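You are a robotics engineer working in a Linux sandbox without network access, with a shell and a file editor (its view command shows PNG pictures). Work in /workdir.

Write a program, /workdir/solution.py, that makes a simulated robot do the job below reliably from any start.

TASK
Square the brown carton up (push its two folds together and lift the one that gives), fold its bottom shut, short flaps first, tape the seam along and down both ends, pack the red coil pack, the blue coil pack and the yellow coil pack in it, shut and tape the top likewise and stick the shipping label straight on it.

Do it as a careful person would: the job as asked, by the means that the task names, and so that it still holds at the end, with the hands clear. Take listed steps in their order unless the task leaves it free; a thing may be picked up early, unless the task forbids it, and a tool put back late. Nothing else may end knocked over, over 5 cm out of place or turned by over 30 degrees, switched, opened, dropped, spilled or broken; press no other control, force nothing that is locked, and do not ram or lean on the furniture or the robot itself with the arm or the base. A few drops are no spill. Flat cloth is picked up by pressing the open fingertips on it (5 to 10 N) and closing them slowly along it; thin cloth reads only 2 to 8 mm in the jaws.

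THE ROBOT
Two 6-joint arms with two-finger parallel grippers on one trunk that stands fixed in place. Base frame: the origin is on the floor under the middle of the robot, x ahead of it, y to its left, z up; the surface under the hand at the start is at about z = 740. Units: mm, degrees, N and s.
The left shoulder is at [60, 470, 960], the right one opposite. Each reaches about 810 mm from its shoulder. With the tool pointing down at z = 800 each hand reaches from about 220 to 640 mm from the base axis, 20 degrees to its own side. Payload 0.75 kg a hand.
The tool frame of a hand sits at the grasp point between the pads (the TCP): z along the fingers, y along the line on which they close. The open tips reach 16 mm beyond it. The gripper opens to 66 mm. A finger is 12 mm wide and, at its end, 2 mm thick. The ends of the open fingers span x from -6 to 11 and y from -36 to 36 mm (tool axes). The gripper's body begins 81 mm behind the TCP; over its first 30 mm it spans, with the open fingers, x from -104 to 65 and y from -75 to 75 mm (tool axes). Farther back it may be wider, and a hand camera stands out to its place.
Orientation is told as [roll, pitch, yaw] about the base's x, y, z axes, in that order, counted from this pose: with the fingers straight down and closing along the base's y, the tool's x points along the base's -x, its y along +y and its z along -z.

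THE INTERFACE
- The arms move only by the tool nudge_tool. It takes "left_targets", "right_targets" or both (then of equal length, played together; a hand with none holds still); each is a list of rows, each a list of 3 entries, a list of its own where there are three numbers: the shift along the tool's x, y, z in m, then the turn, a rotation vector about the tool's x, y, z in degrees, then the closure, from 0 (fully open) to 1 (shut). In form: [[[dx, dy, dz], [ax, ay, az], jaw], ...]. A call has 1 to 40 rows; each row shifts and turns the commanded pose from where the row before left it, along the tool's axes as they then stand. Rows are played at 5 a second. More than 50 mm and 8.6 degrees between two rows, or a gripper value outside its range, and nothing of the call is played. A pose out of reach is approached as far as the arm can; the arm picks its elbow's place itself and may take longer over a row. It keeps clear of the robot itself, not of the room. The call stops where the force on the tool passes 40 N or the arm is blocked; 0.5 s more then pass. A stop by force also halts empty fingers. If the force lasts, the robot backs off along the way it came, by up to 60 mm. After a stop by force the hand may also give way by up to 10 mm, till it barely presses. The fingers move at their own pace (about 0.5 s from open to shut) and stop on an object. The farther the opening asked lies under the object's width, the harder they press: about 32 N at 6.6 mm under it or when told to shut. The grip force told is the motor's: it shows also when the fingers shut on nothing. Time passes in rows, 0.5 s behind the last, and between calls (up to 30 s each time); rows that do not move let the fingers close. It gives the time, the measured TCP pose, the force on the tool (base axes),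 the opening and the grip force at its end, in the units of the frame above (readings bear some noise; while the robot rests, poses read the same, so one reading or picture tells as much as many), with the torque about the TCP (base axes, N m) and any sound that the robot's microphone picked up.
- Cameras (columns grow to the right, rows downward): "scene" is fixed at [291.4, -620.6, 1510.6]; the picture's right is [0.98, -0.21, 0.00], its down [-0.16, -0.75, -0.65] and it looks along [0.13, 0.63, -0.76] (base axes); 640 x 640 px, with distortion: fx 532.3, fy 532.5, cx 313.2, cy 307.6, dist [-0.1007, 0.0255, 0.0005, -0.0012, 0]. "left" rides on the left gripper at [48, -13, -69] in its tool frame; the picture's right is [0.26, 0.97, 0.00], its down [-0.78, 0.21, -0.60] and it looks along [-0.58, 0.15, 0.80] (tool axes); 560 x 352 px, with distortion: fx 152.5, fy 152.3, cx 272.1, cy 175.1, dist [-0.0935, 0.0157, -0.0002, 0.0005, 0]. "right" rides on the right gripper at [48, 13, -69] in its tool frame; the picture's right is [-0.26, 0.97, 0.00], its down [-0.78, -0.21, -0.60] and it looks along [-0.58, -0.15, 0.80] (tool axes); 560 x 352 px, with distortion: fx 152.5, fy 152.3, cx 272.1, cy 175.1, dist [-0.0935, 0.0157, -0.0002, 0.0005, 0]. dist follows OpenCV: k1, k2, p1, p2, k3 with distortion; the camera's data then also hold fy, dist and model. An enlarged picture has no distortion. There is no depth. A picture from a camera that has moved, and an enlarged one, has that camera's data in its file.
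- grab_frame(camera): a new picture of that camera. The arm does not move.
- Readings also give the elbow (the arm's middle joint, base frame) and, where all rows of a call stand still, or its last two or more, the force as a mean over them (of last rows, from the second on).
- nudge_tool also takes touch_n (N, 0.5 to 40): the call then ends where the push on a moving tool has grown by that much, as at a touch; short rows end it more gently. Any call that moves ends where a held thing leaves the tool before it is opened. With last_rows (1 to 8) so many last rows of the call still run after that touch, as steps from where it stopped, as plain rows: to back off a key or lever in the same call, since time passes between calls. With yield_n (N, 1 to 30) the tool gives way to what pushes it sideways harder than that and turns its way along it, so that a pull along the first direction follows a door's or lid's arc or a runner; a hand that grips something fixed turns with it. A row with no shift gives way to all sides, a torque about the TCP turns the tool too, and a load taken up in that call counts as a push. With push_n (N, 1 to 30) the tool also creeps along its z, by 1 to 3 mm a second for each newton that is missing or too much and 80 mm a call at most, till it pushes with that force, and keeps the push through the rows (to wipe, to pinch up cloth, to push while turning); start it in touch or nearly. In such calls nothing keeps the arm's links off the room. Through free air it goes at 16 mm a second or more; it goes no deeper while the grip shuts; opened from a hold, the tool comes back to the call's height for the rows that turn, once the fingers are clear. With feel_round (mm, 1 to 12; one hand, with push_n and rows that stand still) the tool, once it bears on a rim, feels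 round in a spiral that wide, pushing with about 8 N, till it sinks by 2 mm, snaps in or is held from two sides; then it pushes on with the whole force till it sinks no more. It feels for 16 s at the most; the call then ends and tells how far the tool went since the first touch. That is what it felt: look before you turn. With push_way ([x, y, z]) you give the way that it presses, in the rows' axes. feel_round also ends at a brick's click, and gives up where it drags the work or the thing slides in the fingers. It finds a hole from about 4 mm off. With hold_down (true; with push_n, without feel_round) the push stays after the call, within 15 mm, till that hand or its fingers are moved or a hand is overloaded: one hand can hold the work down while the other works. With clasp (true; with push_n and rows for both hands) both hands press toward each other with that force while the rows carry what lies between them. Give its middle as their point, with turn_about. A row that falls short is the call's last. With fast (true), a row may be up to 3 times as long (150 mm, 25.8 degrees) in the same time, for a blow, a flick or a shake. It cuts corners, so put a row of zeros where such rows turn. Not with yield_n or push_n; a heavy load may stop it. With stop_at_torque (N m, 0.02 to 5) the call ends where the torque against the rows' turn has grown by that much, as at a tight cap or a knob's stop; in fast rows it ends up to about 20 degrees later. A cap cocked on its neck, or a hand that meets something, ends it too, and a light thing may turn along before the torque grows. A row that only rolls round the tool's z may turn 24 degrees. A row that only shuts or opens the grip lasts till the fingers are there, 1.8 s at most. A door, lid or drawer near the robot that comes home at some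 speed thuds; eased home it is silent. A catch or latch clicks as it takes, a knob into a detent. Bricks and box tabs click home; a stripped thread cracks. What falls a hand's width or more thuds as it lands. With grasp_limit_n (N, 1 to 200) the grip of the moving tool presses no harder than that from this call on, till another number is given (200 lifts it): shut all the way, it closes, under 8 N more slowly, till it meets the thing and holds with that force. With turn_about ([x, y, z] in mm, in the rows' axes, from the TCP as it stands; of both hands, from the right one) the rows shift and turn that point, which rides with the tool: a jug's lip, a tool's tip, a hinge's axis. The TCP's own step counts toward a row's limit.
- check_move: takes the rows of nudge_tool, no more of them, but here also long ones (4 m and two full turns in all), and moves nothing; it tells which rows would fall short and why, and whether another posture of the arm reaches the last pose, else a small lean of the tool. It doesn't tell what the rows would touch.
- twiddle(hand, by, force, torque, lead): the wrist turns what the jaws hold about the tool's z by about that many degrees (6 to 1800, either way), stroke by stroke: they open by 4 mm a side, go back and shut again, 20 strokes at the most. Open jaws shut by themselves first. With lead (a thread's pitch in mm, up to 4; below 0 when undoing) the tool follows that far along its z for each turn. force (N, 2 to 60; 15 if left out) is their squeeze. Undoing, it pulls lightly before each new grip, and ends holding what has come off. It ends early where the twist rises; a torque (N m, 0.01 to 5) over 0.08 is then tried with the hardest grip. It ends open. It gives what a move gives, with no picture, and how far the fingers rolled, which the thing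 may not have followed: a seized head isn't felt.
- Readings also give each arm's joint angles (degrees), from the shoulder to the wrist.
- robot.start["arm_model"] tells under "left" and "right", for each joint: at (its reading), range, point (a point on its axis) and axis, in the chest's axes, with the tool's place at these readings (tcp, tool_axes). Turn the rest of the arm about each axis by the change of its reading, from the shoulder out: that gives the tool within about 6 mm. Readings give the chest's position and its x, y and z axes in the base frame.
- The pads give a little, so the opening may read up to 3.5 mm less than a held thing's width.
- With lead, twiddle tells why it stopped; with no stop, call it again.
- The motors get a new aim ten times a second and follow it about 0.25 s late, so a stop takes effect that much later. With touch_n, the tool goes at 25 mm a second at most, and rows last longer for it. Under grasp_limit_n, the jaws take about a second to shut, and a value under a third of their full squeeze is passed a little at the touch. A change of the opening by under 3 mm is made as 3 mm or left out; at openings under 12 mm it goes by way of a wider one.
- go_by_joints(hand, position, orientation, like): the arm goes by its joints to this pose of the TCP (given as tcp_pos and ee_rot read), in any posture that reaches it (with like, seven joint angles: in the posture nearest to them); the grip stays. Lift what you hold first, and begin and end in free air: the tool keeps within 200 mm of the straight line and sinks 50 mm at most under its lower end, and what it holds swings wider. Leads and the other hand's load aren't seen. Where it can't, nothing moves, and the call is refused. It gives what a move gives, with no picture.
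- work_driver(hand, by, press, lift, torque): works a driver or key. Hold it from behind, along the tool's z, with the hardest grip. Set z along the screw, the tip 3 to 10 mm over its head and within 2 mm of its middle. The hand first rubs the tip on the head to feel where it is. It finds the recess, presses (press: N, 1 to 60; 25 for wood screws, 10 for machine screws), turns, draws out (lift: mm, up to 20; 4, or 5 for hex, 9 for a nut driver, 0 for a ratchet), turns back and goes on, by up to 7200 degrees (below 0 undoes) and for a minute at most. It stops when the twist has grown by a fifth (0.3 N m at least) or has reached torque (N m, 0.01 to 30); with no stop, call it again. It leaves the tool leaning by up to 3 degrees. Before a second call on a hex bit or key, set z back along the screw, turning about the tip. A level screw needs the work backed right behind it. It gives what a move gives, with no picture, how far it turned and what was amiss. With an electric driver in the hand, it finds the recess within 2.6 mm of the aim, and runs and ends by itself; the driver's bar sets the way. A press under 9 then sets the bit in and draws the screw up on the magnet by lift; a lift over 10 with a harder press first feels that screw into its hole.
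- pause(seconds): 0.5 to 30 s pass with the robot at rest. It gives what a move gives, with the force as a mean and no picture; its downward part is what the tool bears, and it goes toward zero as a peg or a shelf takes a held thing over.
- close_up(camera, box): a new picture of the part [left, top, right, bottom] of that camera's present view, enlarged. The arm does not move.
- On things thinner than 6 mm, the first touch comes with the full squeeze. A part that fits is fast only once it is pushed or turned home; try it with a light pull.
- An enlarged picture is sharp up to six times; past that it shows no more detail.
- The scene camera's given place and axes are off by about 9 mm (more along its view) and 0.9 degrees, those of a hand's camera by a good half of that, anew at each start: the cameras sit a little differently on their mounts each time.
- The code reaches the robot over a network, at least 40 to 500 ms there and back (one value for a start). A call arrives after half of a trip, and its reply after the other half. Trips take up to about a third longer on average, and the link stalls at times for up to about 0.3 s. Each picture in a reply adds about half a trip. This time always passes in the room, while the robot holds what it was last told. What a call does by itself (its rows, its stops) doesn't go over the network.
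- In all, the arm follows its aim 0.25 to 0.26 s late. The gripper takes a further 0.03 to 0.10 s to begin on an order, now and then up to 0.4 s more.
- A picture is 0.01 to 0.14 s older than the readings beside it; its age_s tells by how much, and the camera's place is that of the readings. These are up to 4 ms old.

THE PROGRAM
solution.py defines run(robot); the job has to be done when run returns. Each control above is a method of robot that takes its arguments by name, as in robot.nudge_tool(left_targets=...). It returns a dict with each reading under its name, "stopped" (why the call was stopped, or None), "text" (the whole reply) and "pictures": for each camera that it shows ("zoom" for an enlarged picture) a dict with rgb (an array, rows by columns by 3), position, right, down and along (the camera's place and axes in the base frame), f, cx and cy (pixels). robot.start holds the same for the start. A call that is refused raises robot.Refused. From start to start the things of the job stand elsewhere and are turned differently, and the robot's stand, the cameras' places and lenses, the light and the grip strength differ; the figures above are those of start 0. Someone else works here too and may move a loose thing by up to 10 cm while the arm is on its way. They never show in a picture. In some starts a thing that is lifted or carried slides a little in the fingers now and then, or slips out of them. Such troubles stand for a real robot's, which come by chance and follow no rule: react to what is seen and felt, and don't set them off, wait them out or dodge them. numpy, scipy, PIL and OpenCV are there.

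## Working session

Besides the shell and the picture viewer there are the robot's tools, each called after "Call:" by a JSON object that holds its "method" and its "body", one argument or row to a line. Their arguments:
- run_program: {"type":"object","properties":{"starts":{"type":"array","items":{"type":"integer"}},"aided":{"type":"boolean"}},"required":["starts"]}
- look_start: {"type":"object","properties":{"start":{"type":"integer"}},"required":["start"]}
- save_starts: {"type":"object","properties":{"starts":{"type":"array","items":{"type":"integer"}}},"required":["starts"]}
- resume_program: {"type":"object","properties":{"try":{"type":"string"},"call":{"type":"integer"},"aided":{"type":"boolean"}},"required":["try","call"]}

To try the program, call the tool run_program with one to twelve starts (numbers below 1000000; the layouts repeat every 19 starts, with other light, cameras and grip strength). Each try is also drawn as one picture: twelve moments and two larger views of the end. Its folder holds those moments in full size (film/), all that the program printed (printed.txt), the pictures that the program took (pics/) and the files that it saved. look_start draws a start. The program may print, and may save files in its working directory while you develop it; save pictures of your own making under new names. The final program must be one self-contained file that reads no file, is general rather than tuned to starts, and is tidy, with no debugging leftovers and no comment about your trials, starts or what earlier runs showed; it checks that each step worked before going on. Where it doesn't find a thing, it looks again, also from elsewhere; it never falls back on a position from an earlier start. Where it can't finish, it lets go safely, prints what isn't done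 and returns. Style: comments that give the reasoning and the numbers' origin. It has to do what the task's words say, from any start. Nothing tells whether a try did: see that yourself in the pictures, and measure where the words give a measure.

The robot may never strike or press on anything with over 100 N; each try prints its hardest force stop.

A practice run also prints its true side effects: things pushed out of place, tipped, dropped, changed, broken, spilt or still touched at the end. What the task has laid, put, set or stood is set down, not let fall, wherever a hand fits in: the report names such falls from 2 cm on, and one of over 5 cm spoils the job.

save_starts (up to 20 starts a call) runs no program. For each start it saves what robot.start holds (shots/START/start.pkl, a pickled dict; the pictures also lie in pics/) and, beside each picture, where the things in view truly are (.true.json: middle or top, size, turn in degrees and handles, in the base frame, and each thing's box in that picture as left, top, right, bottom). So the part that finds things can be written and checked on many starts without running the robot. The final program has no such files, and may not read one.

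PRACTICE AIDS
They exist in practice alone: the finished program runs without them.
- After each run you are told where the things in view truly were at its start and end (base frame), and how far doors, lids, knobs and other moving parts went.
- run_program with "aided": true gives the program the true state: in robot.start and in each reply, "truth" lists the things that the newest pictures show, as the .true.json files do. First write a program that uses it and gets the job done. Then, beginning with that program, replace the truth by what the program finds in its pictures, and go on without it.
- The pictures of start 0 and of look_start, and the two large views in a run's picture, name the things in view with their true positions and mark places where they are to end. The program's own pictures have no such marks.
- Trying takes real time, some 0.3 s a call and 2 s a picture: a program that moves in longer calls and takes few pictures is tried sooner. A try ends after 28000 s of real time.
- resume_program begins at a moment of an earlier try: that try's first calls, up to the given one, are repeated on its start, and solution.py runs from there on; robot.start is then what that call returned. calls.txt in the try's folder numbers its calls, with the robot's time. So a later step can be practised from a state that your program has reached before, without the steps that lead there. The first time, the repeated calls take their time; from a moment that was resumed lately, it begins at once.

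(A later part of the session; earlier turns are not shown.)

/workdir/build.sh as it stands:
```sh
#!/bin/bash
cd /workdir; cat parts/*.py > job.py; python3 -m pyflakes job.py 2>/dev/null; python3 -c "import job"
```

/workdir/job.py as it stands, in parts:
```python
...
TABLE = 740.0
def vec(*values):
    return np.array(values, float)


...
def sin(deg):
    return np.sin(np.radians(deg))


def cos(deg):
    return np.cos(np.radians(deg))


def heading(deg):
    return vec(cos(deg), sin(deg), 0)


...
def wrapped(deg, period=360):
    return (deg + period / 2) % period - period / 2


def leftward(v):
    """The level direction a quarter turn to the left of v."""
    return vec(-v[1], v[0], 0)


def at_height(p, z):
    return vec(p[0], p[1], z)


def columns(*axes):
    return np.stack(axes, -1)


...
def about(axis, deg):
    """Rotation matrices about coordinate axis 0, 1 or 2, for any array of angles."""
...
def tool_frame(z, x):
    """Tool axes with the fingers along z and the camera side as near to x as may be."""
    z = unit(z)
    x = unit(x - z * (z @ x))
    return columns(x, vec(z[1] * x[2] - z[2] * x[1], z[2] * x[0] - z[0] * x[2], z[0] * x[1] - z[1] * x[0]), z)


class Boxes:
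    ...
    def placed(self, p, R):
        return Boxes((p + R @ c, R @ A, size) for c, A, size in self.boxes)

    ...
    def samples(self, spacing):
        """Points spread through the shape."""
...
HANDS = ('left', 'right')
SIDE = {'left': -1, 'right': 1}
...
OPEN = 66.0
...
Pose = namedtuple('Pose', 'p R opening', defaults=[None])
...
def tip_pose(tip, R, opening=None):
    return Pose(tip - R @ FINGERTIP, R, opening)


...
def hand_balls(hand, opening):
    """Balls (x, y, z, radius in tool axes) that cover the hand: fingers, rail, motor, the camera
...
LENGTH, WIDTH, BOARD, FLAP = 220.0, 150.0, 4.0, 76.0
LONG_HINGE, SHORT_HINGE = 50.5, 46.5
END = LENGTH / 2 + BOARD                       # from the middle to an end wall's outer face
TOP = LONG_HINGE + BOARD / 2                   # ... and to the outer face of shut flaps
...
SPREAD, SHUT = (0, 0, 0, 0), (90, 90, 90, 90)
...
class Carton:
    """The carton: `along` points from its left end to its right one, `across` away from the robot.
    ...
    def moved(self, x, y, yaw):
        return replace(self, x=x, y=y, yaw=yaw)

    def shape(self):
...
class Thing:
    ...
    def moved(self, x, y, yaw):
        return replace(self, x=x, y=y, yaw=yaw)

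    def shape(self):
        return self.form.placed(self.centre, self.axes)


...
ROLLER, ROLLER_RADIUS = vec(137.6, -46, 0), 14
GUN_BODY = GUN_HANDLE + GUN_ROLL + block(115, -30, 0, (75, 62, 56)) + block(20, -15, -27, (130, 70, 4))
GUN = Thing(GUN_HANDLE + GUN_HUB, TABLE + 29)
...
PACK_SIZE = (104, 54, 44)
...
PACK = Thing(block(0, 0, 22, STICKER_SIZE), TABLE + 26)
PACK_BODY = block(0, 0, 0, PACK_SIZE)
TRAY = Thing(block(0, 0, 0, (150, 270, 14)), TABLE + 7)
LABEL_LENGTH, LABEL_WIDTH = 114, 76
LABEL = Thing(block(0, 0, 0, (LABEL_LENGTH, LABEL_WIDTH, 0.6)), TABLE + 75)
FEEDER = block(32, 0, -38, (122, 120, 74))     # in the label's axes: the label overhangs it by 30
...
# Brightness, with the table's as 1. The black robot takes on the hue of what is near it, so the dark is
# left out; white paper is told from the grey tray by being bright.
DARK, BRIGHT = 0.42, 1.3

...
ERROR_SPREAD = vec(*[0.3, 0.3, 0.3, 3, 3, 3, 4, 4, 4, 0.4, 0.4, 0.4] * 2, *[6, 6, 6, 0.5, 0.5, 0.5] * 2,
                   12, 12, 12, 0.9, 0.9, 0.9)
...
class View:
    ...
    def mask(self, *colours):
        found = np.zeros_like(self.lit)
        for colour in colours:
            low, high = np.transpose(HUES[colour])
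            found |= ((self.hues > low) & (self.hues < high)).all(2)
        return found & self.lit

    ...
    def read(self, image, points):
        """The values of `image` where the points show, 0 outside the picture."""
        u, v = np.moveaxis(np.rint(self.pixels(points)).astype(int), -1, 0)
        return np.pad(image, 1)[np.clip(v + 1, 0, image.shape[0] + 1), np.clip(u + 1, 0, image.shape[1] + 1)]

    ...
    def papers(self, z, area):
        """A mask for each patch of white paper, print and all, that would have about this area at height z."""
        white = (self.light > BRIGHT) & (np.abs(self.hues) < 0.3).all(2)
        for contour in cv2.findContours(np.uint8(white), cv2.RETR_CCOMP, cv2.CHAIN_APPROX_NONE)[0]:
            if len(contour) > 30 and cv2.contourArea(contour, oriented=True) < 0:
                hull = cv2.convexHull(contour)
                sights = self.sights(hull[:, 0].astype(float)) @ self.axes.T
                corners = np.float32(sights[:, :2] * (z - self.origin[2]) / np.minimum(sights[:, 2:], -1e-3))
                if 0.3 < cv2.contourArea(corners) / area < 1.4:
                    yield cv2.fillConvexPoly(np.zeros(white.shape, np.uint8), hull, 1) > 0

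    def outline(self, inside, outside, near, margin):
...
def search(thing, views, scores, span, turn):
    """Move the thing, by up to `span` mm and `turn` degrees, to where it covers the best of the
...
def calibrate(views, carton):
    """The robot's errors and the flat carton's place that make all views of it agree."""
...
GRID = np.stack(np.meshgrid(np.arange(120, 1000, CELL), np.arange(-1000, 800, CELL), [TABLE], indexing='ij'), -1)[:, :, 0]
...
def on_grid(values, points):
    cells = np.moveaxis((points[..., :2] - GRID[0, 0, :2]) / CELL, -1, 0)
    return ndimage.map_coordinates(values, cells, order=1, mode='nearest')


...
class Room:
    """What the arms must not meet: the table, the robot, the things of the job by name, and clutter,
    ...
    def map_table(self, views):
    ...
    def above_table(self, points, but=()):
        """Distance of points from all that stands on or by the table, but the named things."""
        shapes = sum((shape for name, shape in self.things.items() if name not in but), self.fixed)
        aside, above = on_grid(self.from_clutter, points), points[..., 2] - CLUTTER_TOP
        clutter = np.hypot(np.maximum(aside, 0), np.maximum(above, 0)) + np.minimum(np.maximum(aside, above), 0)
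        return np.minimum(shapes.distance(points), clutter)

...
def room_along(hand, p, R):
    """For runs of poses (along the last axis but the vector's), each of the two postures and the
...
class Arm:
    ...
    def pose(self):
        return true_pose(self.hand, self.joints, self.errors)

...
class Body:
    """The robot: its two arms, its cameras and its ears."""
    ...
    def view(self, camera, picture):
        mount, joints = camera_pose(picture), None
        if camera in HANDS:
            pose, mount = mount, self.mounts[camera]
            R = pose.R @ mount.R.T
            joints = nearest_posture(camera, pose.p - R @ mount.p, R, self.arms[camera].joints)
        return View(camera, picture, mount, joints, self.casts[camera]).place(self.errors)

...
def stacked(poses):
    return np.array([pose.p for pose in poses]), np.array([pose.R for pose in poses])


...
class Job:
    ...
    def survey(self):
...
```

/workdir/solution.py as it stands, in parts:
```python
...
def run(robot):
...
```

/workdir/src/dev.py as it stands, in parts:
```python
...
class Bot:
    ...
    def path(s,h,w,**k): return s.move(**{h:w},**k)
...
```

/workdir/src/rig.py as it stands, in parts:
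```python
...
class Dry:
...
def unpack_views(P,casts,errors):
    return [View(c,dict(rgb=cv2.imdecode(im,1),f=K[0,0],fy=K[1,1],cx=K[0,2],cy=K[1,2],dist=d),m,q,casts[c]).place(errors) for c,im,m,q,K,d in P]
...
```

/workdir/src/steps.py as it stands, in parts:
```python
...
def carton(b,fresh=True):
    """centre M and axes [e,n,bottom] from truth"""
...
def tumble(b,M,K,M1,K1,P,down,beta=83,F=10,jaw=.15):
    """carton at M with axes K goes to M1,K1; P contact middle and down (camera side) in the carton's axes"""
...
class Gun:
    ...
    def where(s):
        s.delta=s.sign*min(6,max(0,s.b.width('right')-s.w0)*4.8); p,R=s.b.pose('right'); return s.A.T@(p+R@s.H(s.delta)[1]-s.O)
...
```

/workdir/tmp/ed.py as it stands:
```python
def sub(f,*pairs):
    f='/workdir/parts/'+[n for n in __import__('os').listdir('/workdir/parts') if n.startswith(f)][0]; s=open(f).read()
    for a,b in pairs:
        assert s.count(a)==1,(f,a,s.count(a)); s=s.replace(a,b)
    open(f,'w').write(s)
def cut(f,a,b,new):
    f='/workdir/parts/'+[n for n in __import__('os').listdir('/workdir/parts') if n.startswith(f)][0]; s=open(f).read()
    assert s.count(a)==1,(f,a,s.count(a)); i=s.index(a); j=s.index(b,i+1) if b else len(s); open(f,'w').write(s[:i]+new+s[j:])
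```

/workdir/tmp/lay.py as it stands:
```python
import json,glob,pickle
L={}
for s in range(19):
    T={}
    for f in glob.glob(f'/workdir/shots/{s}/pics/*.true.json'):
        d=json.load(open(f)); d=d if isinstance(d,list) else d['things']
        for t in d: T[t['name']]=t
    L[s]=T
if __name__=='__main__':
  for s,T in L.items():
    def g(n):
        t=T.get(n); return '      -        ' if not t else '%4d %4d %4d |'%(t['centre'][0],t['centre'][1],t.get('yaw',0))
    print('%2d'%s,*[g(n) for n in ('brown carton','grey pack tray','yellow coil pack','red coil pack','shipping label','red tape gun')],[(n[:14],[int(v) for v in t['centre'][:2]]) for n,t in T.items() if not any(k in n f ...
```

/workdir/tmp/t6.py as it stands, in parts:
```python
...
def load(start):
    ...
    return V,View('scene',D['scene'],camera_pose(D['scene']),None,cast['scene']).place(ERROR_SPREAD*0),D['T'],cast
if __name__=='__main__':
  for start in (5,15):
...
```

View /workdir/tmp/z.png

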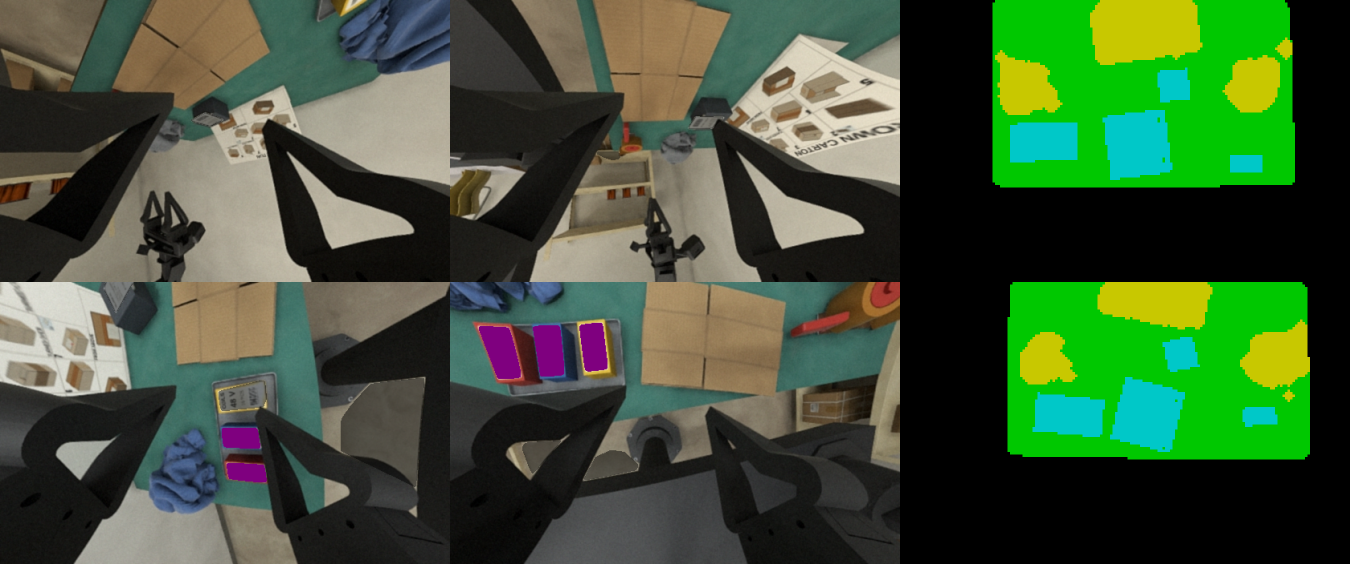

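```bash
cd /workdir/parts && cat > 70_poses.py <<'E'
# ---------------------------------------------------------------- the hands' poses for each step

def leaning(way, lean, down=-Z):
    """Tool axes with the fingers `lean` degrees from `down` toward `way`, the camera behind them."""
    return tool_frame(down * cos(lean) + way * sin(lean), down * sin(lean) - way * cos(lean))


def edge_pose(point, way, lean, opening=OPEN, down=-Z):
    """A leaning hand with the leading edge of its fingertips at `point`."""
    R = leaning(way, lean, down)
    return Pose(point - R @ vec(-6, 0, 16), R, opening)


def both(pose_of, *states):
    """Paths of both hands through pose_of(hand, *state)."""
    return {hand: [pose_of(hand, *state) for state in states] for hand in HANDS}


def fold_stop(carton, gap=0, up=0, lean=16):
    """The left fingertips on the table against the carton's left fold. The push has to run through the
    hinges, 4 mm above the table: at a lean of 16 degrees the 17 mm wide tips touch at that height."""
    fold = at_height(carton.point(-LENGTH / 2 - WIDTH / 2 * cos(carton.wall) - gap, 0, 0), TABLE + 17 * sin(lean) + up)
    return edge_pose(fold, carton.along, lean)


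def fold_lifter(carton, wall, gap=0, up=0):
    """The right fingertips at the right fold, which gives: it swings up about the lower wall's right
    hinge. The fingers right themselves as it rises, so that their edge stays in the groove between the boards."""
    hinge = at_height(carton.point(LENGTH / 2 - WIDTH / 2 * cos(carton.wall), 0, 0), TABLE + BOARD)
    fold = hinge + (carton.along * cos(wall) + Z * sin(wall)) * (WIDTH + gap) + Z * up
    return edge_pose(fold, -carton.along, np.interp(wall, [20, 70, 85, 140], [33, 8, 0, -25]))


# A quarter turn of the carton about its length, clasped between the ends of the fingers, which alone
# grip well. `hold` and `camera` are (across, up) from its middle before the turn; they are chosen so that
# the hands stay high and their rails and cameras clear of the table before and after.
Tumble = namedtuple('Tumble', 'hold camera turn')
BOTTOM_UP, BACK_DOWN, TOP_UP = Tumble((-5, 42), (0, -1), -90), Tumble((40, 10), (-1, 0), 90), Tumble((36, 38), (-1, 0), 90)


def clasp(hand, tumble, centre, yaw, part=0, gap=0):
    R = about(2, yaw) @ about(0, tumble.turn * part)
    camera = R @ vec(0, *tumble.camera)
    point = centre + R @ vec(SIDE[hand] * (END + gap), *tumble.hold) - camera * 8.5
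    return edge_pose(point, -SIDE[hand] * R[:, 0], 83, 56, camera)


def clasp_runs(carton, tumble, part):
    """Coming to the carton before the turn (part 0), or leaving it after (part 1)."""
    return both(clasp, *((tumble, carton.centre + Z * up, carton.yaw, part, gap) for up, gap in ((65, 22), (0, 14), (0, 0))),
                (tumble, at_height(carton.centre, 915), carton.yaw, 0.5))


def squeeze(hand, carton, gap=0, up=0):
    """Open fingers on an end wall, to slide and turn the standing carton. The hands lean outward as
    far as the flaps' height demands, and the left one, which has farther to reach, always."""
    lean = 38 if hand == 'left' else np.interp(min(carton.flaps), [0, 30, 90], [35, 20, 12])
    return edge_pose(carton.point(SIDE[hand] * (END + gap), 0, 15 + up), -SIDE[hand] * carton.along, lean)


def squeeze_runs(carton):
    return both(squeeze, (carton, 22, 70), (carton, 14), (carton,))


def short_flap(hand, carton, angle, gap=0):
    """Two fingertips, so that the walls do not shear, on a short flap bent by `angle`. At a lean of 44
    degrees the rails pass beyond the long flaps' ends, and the two hands' brackets clear each other."""
    out = SIDE[hand] * carton.along
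    way, face = Z * cos(angle) - out * sin(angle), out * cos(angle) + Z * sin(angle)
    tip = (carton.point(SIDE[hand] * (END - BOARD / 2), 0, SHORT_HINGE) + way * np.interp(angle, [0, 50, 90, 120], [62, 60, 45, 36])
           + face * (BOARD / 2 + gap + 8.5 * abs(cos(angle + 44))))
    return tip_pose(tip, leaning(-out, 44), 46)


def wedge(carton, up, opening=OPEN):
    """The right hand upright over the gap between the short flaps; opened, it holds both of them down."""
    return Pose(carton.point(0, -5, LONG_HINGE + 16 + up), tool_frame(-Z, -carton.across), opening)


def long_flap(hand, carton, angle, back=0, opening=0):
    """A hand pinching the corner of a long flap on its own side: the left the far flap, the right the near one."""
    side = SIDE[hand]
    way = Z * cos(angle) + side * carton.across * sin(angle)
    R = leaning(-side * carton.along, 55, -way)
    return Pose(carton.point(side * 100, -side * (WIDTH + BOARD) / 2, LONG_HINGE) + way * 63 - R[:, 2] * back, R, opening)


def folding_runs(carton):
    return [both(short_flap, (carton, 0, 45), (carton, 60), (carton, 120)), {'right': [wedge(carton, 90), wedge(carton, -18)]},
            both(long_flap, (carton, 0, 60, 50), (carton, 0), (carton, 40), (carton, 80))]


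def flap_holder(carton, up):
    """The open left fingers on both long flaps, at the end that the tape reaches last."""
    return tip_pose(carton.point(-60, -8, TOP + 8.5 + up), leaning(heading(carton.yaw - 8), 50), OPEN)


def carton_holder(carton, up):
    """The shut left fingers on the far flap, beside the tape's way."""
    return edge_pose(carton.point(-40, 55, TOP + 2.5 + up), heading(carton.yaw - 52), 58, 0)


# The gun is taken 72 mm behind its middle. Its weight swings it down between the pads; it is let swing
# to 72 degrees, where it lies nearly in line with the hand and the jaws bear the roller's push best.
GUN_HOLD, GUN_SWING = vec(-72, -18, -4), 72


def gun_in_hand(swing, along=0, aside=0, twist=0, roll=0):
    """The gun's pose in tool axes. It swings and twists about the fingertips."""
    R = columns(vec(cos(swing), 0, sin(swing)), -Y, vec(sin(swing), 0, -cos(swing))) @ about(2, twist) @ about(0, roll)
    return Pose(vec(2, 0, 12) - R @ (GUN_HOLD + vec(along, 0, aside)), R)


def gun_pick(gun, up=0, ahead=0, opening=None):
    """The upright hand over the lying gun's handle, its camera toward the nose."""
    return Pose(gun.centre + gun.axes @ (GUN_HOLD + vec(ahead, 0, 12 + up)), tool_frame(-Z, gun.axes[:, 0]), opening)


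def roller_at(carton, held, way, up, lean):
    """The hand that has the roller's axle `way` mm along the seam from the carton's middle, toward its
    left end, and `up` above its top. The gun points down at lean 0; below 0 its handle leads."""
    nose = -Z * cos(lean) - carton.along * sin(lean)
    R = columns(nose, np.cross(-carton.across, nose), -carton.across) @ held.R.T
    return Pose(carton.point(-way, 0, TOP + up) - R @ (held.p + held.R @ ROLLER), R)


ON_WALL = END + ROLLER_RADIUS
TAIL = -46                                     # the roller goes this far down the ends, for tails as on the card


def taping_runs(carton):
    held = gun_in_hand(GUN_SWING)
    roller = ((-ON_WALL - 35, TAIL, 3), (-ON_WALL, TAIL, 3), (-ON_WALL, 16, -3), (-50, 16, -18), (85, 16, -40),
              (ON_WALL, 16, -58), (ON_WALL, TAIL, -58), (ON_WALL + 35, TAIL, -36))
    return [{'left': [flap_holder(carton, 85), flap_holder(carton, 0)], 'right': [roller_at(carton, held, *r) for r in roller]},
            {'left': [carton_holder(carton, 40), carton_holder(carton, 0)]}]


def pack_grip(centre, axes, up=0, opening=None):
    """A hand on a pack's long sides, 30 mm beyond its middle and leaning back by 26 degrees: in the
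    carton, the bracket then passes the far flap and the camera the near one."""
    return tip_pose(centre + axes @ vec(30, 0, 7) + Z * up, axes @ leaning(X, 26), opening)


def pack_slot(carton, slot):
    """Centre and axes of a pack as it touches the carton's floor in slot -1, 0 or 1. In the outer slots
    it is rolled by 20 degrees, which keeps the hand's rail off the short flap."""
    axes = about(2, carton.yaw + 90) @ about(0, -20 * slot) @ about(1, 5)
    rest = np.abs(axes[2]) @ PACK_SIZE / 2
    return carton.point(66 * slot, 10, BOARD / 2 - SHORT_HINGE + rest), axes


def label_grip(centre, way, along, up, pitch, opening):
    """Fingers above and below a label that lies along `way`, their tips `along` it from its middle."""
    return tip_pose(centre + way * along + Z * up, tool_frame(way * cos(pitch) - Z * sin(pitch), leftward(way)), opening)


def label_place(carton):
    """The card shows the label in the middle of one long flap, its length along the seam."""
    return carton.point(0, -LABEL_WIDTH / 2 + 1, TOP), -carton.along


def labelling_runs(carton):
    return [{'right': [label_grip(*label_place(carton), along, up, 40, 0) for along, up in ((-3, 130), (-41, 4), (-90, 7))]}]


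def cargo_balls(shape, spacing=40):
    points = shape.samples(spacing)
    return np.c_[points, np.full(len(points), spacing * 0.45)]


# ------------------------------------------------------------------- where the carton should stand

ENOUGH = 22                                    # degrees or mm to spare, beyond which more is no better


def room_for(room, runs, places, cargo=(), but=('carton',)):
    """What is to spare, in degrees of the joints and mm from other things, when the runs
    ({hand: poses}) are shifted by each of the places."""
    spare = np.full(len(places), float(ENOUGH))
    runs = [(hand, poses) for run in runs for hand, poses in run.items()]
    for hand, poses in runs:
        p, R = stacked(poses)
        spare = np.minimum(spare, room_along(hand, places[:, None] + p, R)[1].max(0))
    hopeful = spare > -15
    for hand, poses in runs:
        balls = np.vstack([hand_balls(hand, poses[-1].opening or 20), *(b for h, b in cargo if h == hand)])
        points = places[hopeful, None, None] + np.array([pose.p + balls[:, :3] @ pose.R.T for pose in poses])
        spare[hopeful] = np.minimum(spare[hopeful], (room.above_table(points, but) - balls[:, 3]).min((1, 2)) + 5)
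    return spare


def room_for_carton(room, carton, places):
    """Likewise for the carton itself: clear of other things, and on the table but for a corner's tip."""
    points = places[:, None] + carton.shape().samples(45)
    corners = [carton.point(s * END, n * (TOP if carton.lying else WIDTH / 2 + BOARD), 0) for s in (-1, 1) for n in (-1, 1)]
    inside = -on_grid(room.from_table, places[:, None] + corners).max(1)
    return np.minimum(room.above_table(points, ('carton',)).min(1) - 15, 14 + np.where(inside > 0, 0.6, 0.3) * inside)


def best_stands(room, carton, yaws, runs_for, cargo=()):
    """Places for the carton on a 10 mm grid, as (what is to spare for runs_for(carton), carton)."""
    places = vec(*itertools.product(range(270, 500, 10), range(-330, 30, 10), [0]))
    found = []
    for yaw in yaws:
        origin = carton.moved(0, 0, yaw)
        spare = room_for_carton(room, origin, places)
        usable = spare > -10
        spare = np.minimum(spare[usable], room_for(room, runs_for(origin), places[usable], cargo))
        found += [(s, carton.moved(x, y, yaw)) for s, (x, y, _) in zip(spare, places[usable])]
    return found


E
cd ../tmp && python3 - <<'E'
from ed import *
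sub('40',("""        white = (self.light > BRIGHT) & (np.abs(self.hues) < 0.3).all(2)
        for contour in cv2.findContours(np.uint8(white), cv2.RETR_CCOMP, cv2.CHAIN_APPROX_NONE)[0]:
            if len(contour) > 30 and cv2.contourArea(contour, oriented=True) < 0:
                hull = cv2.convexHull(contour)
                sights = self.sights(hull[:, 0].astype(float)) @ self.axes.T
                corners = np.float32(sights[:, :2] * (z - self.origin[2]) / np.minimum(sights[:, 2:], -1e-3))
                if 0.3 < cv2.contourArea(corners) / area < 1.4:
                    yield cv2.fillConvexPoly(np.zeros(white.shape, np.uint8), hull, 1) > 0
""","""        pale = (np.abs(self.hues) < 0.28).all(2)
        for white in (pale & (self.light > least) for least in BRIGHT):
            for contour in cv2.findContours(np.uint8(white), cv2.RETR_CCOMP, cv2.CHAIN_APPROX_NONE)[0]:
                if len(contour) > 30 and cv2.contourArea(contour, oriented=True) < 0:
                    sights = self.sights(contour[:, 0].astype(float)) @ self.axes.T
                    border = np.float32(sights[:, :2] * (z - self.origin[2]) / np.minimum(sights[:, 2:], -1e-3))
                    if 0.3 < cv2.contourArea(cv2.convexHull(border)) / area < 1.4:
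                        yield cv2.drawContours(np.zeros(white.shape, np.uint8), [contour], 0, 1, cv2.FILLED) > 0
"""),("DARK, BRIGHT = 0.42, 1.3","DARK, BRIGHT = 0.42, (1.3, 0.85)"),("white paper is told from the grey tray by being bright.","white paper is told from the grey tray by being bright, though less so in a hand's shadow."))
E
../build.sh; cat > mk.py <<'E'
"""rooms of all layouts for offline planning"""
import sys; sys.path.insert(0,'/workdir/src')
from rig import *
from lay import L
D=pickle.load(open(f'/workdir/runs/068_start5/survey.pkl','rb')); V=unpack_views(D['views'],D['casts'],ERROR_SPREAD*0); e,c,ag=calibrate(V,D['carton'])
def things(T,c,gun):
    th=lambda P,n:P.moved(*T[n]['centre'][:2],wrapped(T[n]['yaw']+90,180))
    d=dict(carton=c,gun=gun,label=th(LABEL,'shipping label'),tray=th(TRAY,'grey pack tray'),**{k:th(PACK,k+' coil pack') for k in ('red','blue','yellow')})
    B={'carton':c.shape(),'gun':GUN_BODY.placed(gun.centre,gun.axes),'feeder':FEEDER.placed(d['label'].centre,d['label'].axes)+d['label'].shape(),'tray':d['tray'].shape(),**{k:PACK_BODY.placed(d[k].centre,d[k].axes) for k in ('red','blue','yellow')}}
    return d,B
r5=Room(vec(300,-600,1600)); r5.things=things(L[5],c,GUN.moved(351,-566,-90))[1]; r5.map_table(V); out={}
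for s in range(17):
    R=Dry(pickle.load(open(f'/workdir/shots/{s}/start.pkl','rb'))); b=Body(R); vs=[b.view(k,p) for k,p in R.start['pictures'].items()]
    c,_=search(Carton(420,-170,-90,wall=2),vs,[v.mask('card')-2.*v.mask('table') for v in vs],220,50); e,c,_=calibrate(vs,c)
    gun,sc=search(GUN.moved(400,-560,-90),vs,[v.mask('red')-1.*v.mask('table') for v in vs],200,45)
    g=np.any([v.read(v.mask('table'),GRID) for v in vs],0); F=(r5.from_table<0)&(r5.from_clutter>0)
    _,dx,dy=max(((np.roll(F,(i,j),(0,1))&g).sum(),i,j) for i in range(-15,11,5) for j in range(-10,16,5))
    r=Room(vec(300,-600,1600)); r.from_table=np.roll(r5.from_table,(dx,dy),(0,1)); r.from_clutter=np.roll(r5.from_clutter,(dx,dy),(0,1)); d,r.things=things(L[s],c,gun); out[s]=(r,d)
    print(s,'shift',dx*10,dy*10,'edge',GRID[np.argmax(r.from_table[:,85]<0),0,0]-5,'carton',vec(c.x,c.y,c.yaw).round(),'gun',vec(gun.x,gun.y,gun.yaw).round(),round(sc,1))
pickle.dump(out,open('/workdir/tmp/rooms.pkl','wb'))
E
python3 mk.py
```

```text
0 shift -50 50 edge 195.0 carton [ 369. -180.  -88.] gun [ 370. -515. -103.] 1.7
1 shift 0 50 edge 245.0 carton [ 393. -157. -101.] gun [ 417. -514.  -95.] 1.4
2 shift 0 0 edge 245.0 carton [ 422. -217.  -85.] gun [ 387. -590. -100.] 1.4
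3 shift 0 50 edge 245.0 carton [ 422. -149. -112.] gun [ 391. -523. -105.] 1.9
4 shift -50 50 edge 195.0 carton [ 318. -151.  -90.] gun [ 295. -510.  -90.] 2.0
5 shift 0 0 edge 245.0 carton [ 416. -212.  -83.] gun [ 345. -561.  -88.] 2.0
6 shift 50 -50 edge 115.0 carton [ 437. -165.  -79.] gun [ 441. -611. -103.] 1.6
7 shift 0 50 edge 245.0 carton [ 413. -190.  -90.] gun [ 395. -548.  -90.] 1.9
8 shift 0 100 edge 245.0 carton [ 415. -140. -108.] gun [ 391. -465. -101.] 2.3
9 shift -50 50 edge 195.0 carton [ 368. -167. -106.] gun [ 349. -548. -101.] 1.3
10 shift 0 100 edge 245.0 carton [ 334. -148. -100.] gun [ 325. -540.  -84.] 2.0
11 shift -50 50 edge 195.0 carton [ 393. -185.  -84.] gun [ 404. -540.  -93.] 2.0
12 shift 0 0 edge 245.0 carton [ 376. -205.  -99.] gun [ 358. -560.  -92.] 2.0
13 shift -50 50 edge 195.0 carton [ 400. -121.  -97.] gun [ 333. -523.  -95.] 2.0
14 shift 50 -50 edge 115.0 carton [ 450. -263. -103.] gun [ 483. -627.  -85.] 1.6
15 shift -50 50 edge 195.0 carton [ 372. -161.  -90.] gun [ 354. -515.  -90.] 1.7
16 shift -50 100 edge 195.0 carton [362. -98. -90.] gun [ 341. -460.  -92.] 1.0
```

```bash
cd /workdir/tmp && sed -i 's/r.from_table=np.roll(r5.from_table,(dx,dy),(0,1)); r.from_clutter=np.roll(r5.from_clutter,(dx,dy),(0,1))/r.from_table,r.from_clutter=(ndimage.shift(a,(dx,dy),order=0,mode="nearest") for a in (r5.from_table,r5.from_clutter))/' mk.py && python3 mk.py >/dev/null; cat > pl.py <<'E'
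import sys; sys.path.insert(0,'/workdir/src')
from rig import *
RO=pickle.load(open('/workdir/tmp/rooms.pkl','rb')); O=np.zeros((1,3))
held=gun_in_hand(GUN_SWING); CG=[('right',cargo_balls(GUN_BODY.placed(held.p,held.R)))]
def top(F):
    if not F: return '   none         '
    s,c=max(F,key=lambda a:a[0]-.001*abs(a[1].y+150)-.002*a[1].x); return '%3d@%3d,%4d,%3d'%(s,c.x,c.y,c.yaw)
if __name__=='__main__':
  for s,(r,d) in RO.items():
    t0=time.time(); c=d['carton']; ly=replace(c,wall=90).moved(*(c.centre-75*c.along)[:2],c.yaw); ud=Carton(0,0,-90,False); up=Carton(0,0,-90,False,other_flaps=SHUT); loose=(70,70,40,40)
    sq=[{'left':[fold_stop(c,12,60),fold_stop(c),fold_stop(c,lean=30)],'right':[fold_lifter(c,2,12,60)]+[fold_lifter(c,a) for a in range(2,137,19)]}]
    o=['sq %3d T1 %3d'%(room_for(r,sq,O)[0],room_for(r,[clasp_runs(ly,BOTTOM_UP,0)],O)[0])]
    o+=['fold',top(best_stands(r,ud,[-90],lambda c:[clasp_runs(c,BOTTOM_UP,1),*folding_runs(c)]))]
    o+=['tape',top(best_stands(r,replace(ud,flaps=loose),range(-55,-14,5),lambda c:[squeeze_runs(c),*taping_runs(c)],CG))]
    o+=['T2',top(best_stands(r,replace(ud,flaps=SHUT),[-90],lambda c:[clasp_runs(c,BACK_DOWN,0)]))]
    o+=['T23',top(best_stands(r,Carton(0,0,-90,flaps=SHUT),[-90],lambda c:[clasp_runs(c,BACK_DOWN,1),clasp_runs(c,TOP_UP,0)]))]
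    o+=['T3',top(best_stands(r,up,[-90],lambda c:[clasp_runs(c,TOP_UP,1)]))]
    o+=['top',top(best_stands(r,replace(up,flaps=loose),range(-55,-14,5),lambda c:[squeeze_runs(c),*taping_runs(c)],CG))]
    print('%2d'%s,*o,round(time.time()-t0))
E
python3 pl.py
```

```text
 0 sq  -7 T1  18 fold  11@320, -80,-90 tape   7@340,-210,-40 T2  20@360,-120,-90 T23  17@370,-110,-90 T3  16@320,-130,-90 top   0@380,-220,-50 5
 1 sq  -4 T1  21 fold  13@390,-100,-90 tape   9@370,-200,-40 T2  19@380,-100,-90 T23  15@300,-160,-90 T3  17@330,-130,-90 top  13@400,-180,-40 6
 2 sq  -5 T1  21 fold  10@340,-100,-90 tape   9@370,-200,-40 T2  17@330,-190,-90 T23  11@290,-200,-90 T3  19@340,-110,-90 top   9@390,-220,-45 6
 3 sq -30 T1 -30 fold  13@390,-100,-90 tape   9@370,-200,-40 T2  20@370,-110,-90 T23  16@390,-100,-90 T3  15@490,-120,-90 top  10@410,-160,-35 6
 4 sq  -7 T1  21 fold  11@320, -80,-90 tape   7@340,-140,-30 T2  22@310,-150,-90 T23  19@350,-110,-90 T3  16@460, -80,-90 top  -4@330,-220,-50 5
 5 sq  16 T1  22 fold  12@320, -70,-90 tape   9@370,-200,-40 T2  19@340,-160,-90 T23  14@310,-170,-90 T3  22@340, -80,-90 top  10@390,-210,-45 6
 6 sq   0 T1  22 fold  11@370,-100,-90 tape   4@400,-200,-40 T2  16@380,-150,-90 T23  13@350,-170,-90 T3  22@390, -70,-90 top  13@430,-190,-40 5
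 7 sq  -8 T1  18 fold  13@420,-120,-90 tape   9@370,-200,-40 T2  18@340,-180,-90 T23  11@290,-190,-90 T3  20@340,-100,-90 top  12@390,-210,-45 6
 8 sq -30 T1  -9 fold  13@380, -90,-90 tape   7@370,-170,-35 T2  20@370,-100,-90 T23  16@390,-110,-90 T3  22@340, -80,-90 top   4@390,-170,-40 5
 9 sq  -3 T1 -16 fold  11@300, -70,-90 tape  12@360,-180,-35 T2  22@310,-130,-90 T23  16@370,-130,-90 T3  19@320,-110,-90 top   1@400,-130,-35 6
10 sq  -2 T1  21 fold  13@380, -90,-90 tape   1@340,-150,-25 T2  22@340,-130,-90 T23  19@350,-110,-90 T3  22@340, -80,-90 top  -3@350,-240,-50 6
11 sq  -3 T1  20 fold  11@300, -70,-90 tape   9@340,-150,-30 T2  22@310,-140,-90 T23  17@370,-120,-90 T3  20@320,-100,-90 top   1@360,-240,-50 6
12 sq  -1 T1  21 fold  12@330, -60,-90 tape   9@370,-200,-40 T2  19@340,-160,-90 T23  13@330,-170,-90 T3  22@340, -80,-90 top  10@410,-160,-35 6
13 sq -30 T1  20 fold  11@300, -70,-90 tape  11@350,-180,-35 T2  22@310,-150,-90 T23  18@370,-110,-90 T3  16@320,-140,-90 top   1@360,-230,-50 6
14 sq -30 T1 -30 fold   8@400,-160,-90 tape   4@400,-200,-40 T2  15@380,-160,-90 T23   8@330,-150,-90 T3  13@380,-150,-90 top  13@430,-190,-40 5
15 sq -12 T1  21 fold  11@300, -70,-90 tape  10@340,-180,-35 T2  22@310,-150,-90 T23  16@380,-120,-90 T3  17@320,-130,-90 top   2@370,-230,-50 6
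16 sq -30 T1  21 fold  13@370, -80,-90 tape  10@340,-180,-35 T2  22@310,-150,-90 T23  20@320,-100,-90 T3  21@320,-100,-90 top   0@380,-200,-45 5
```

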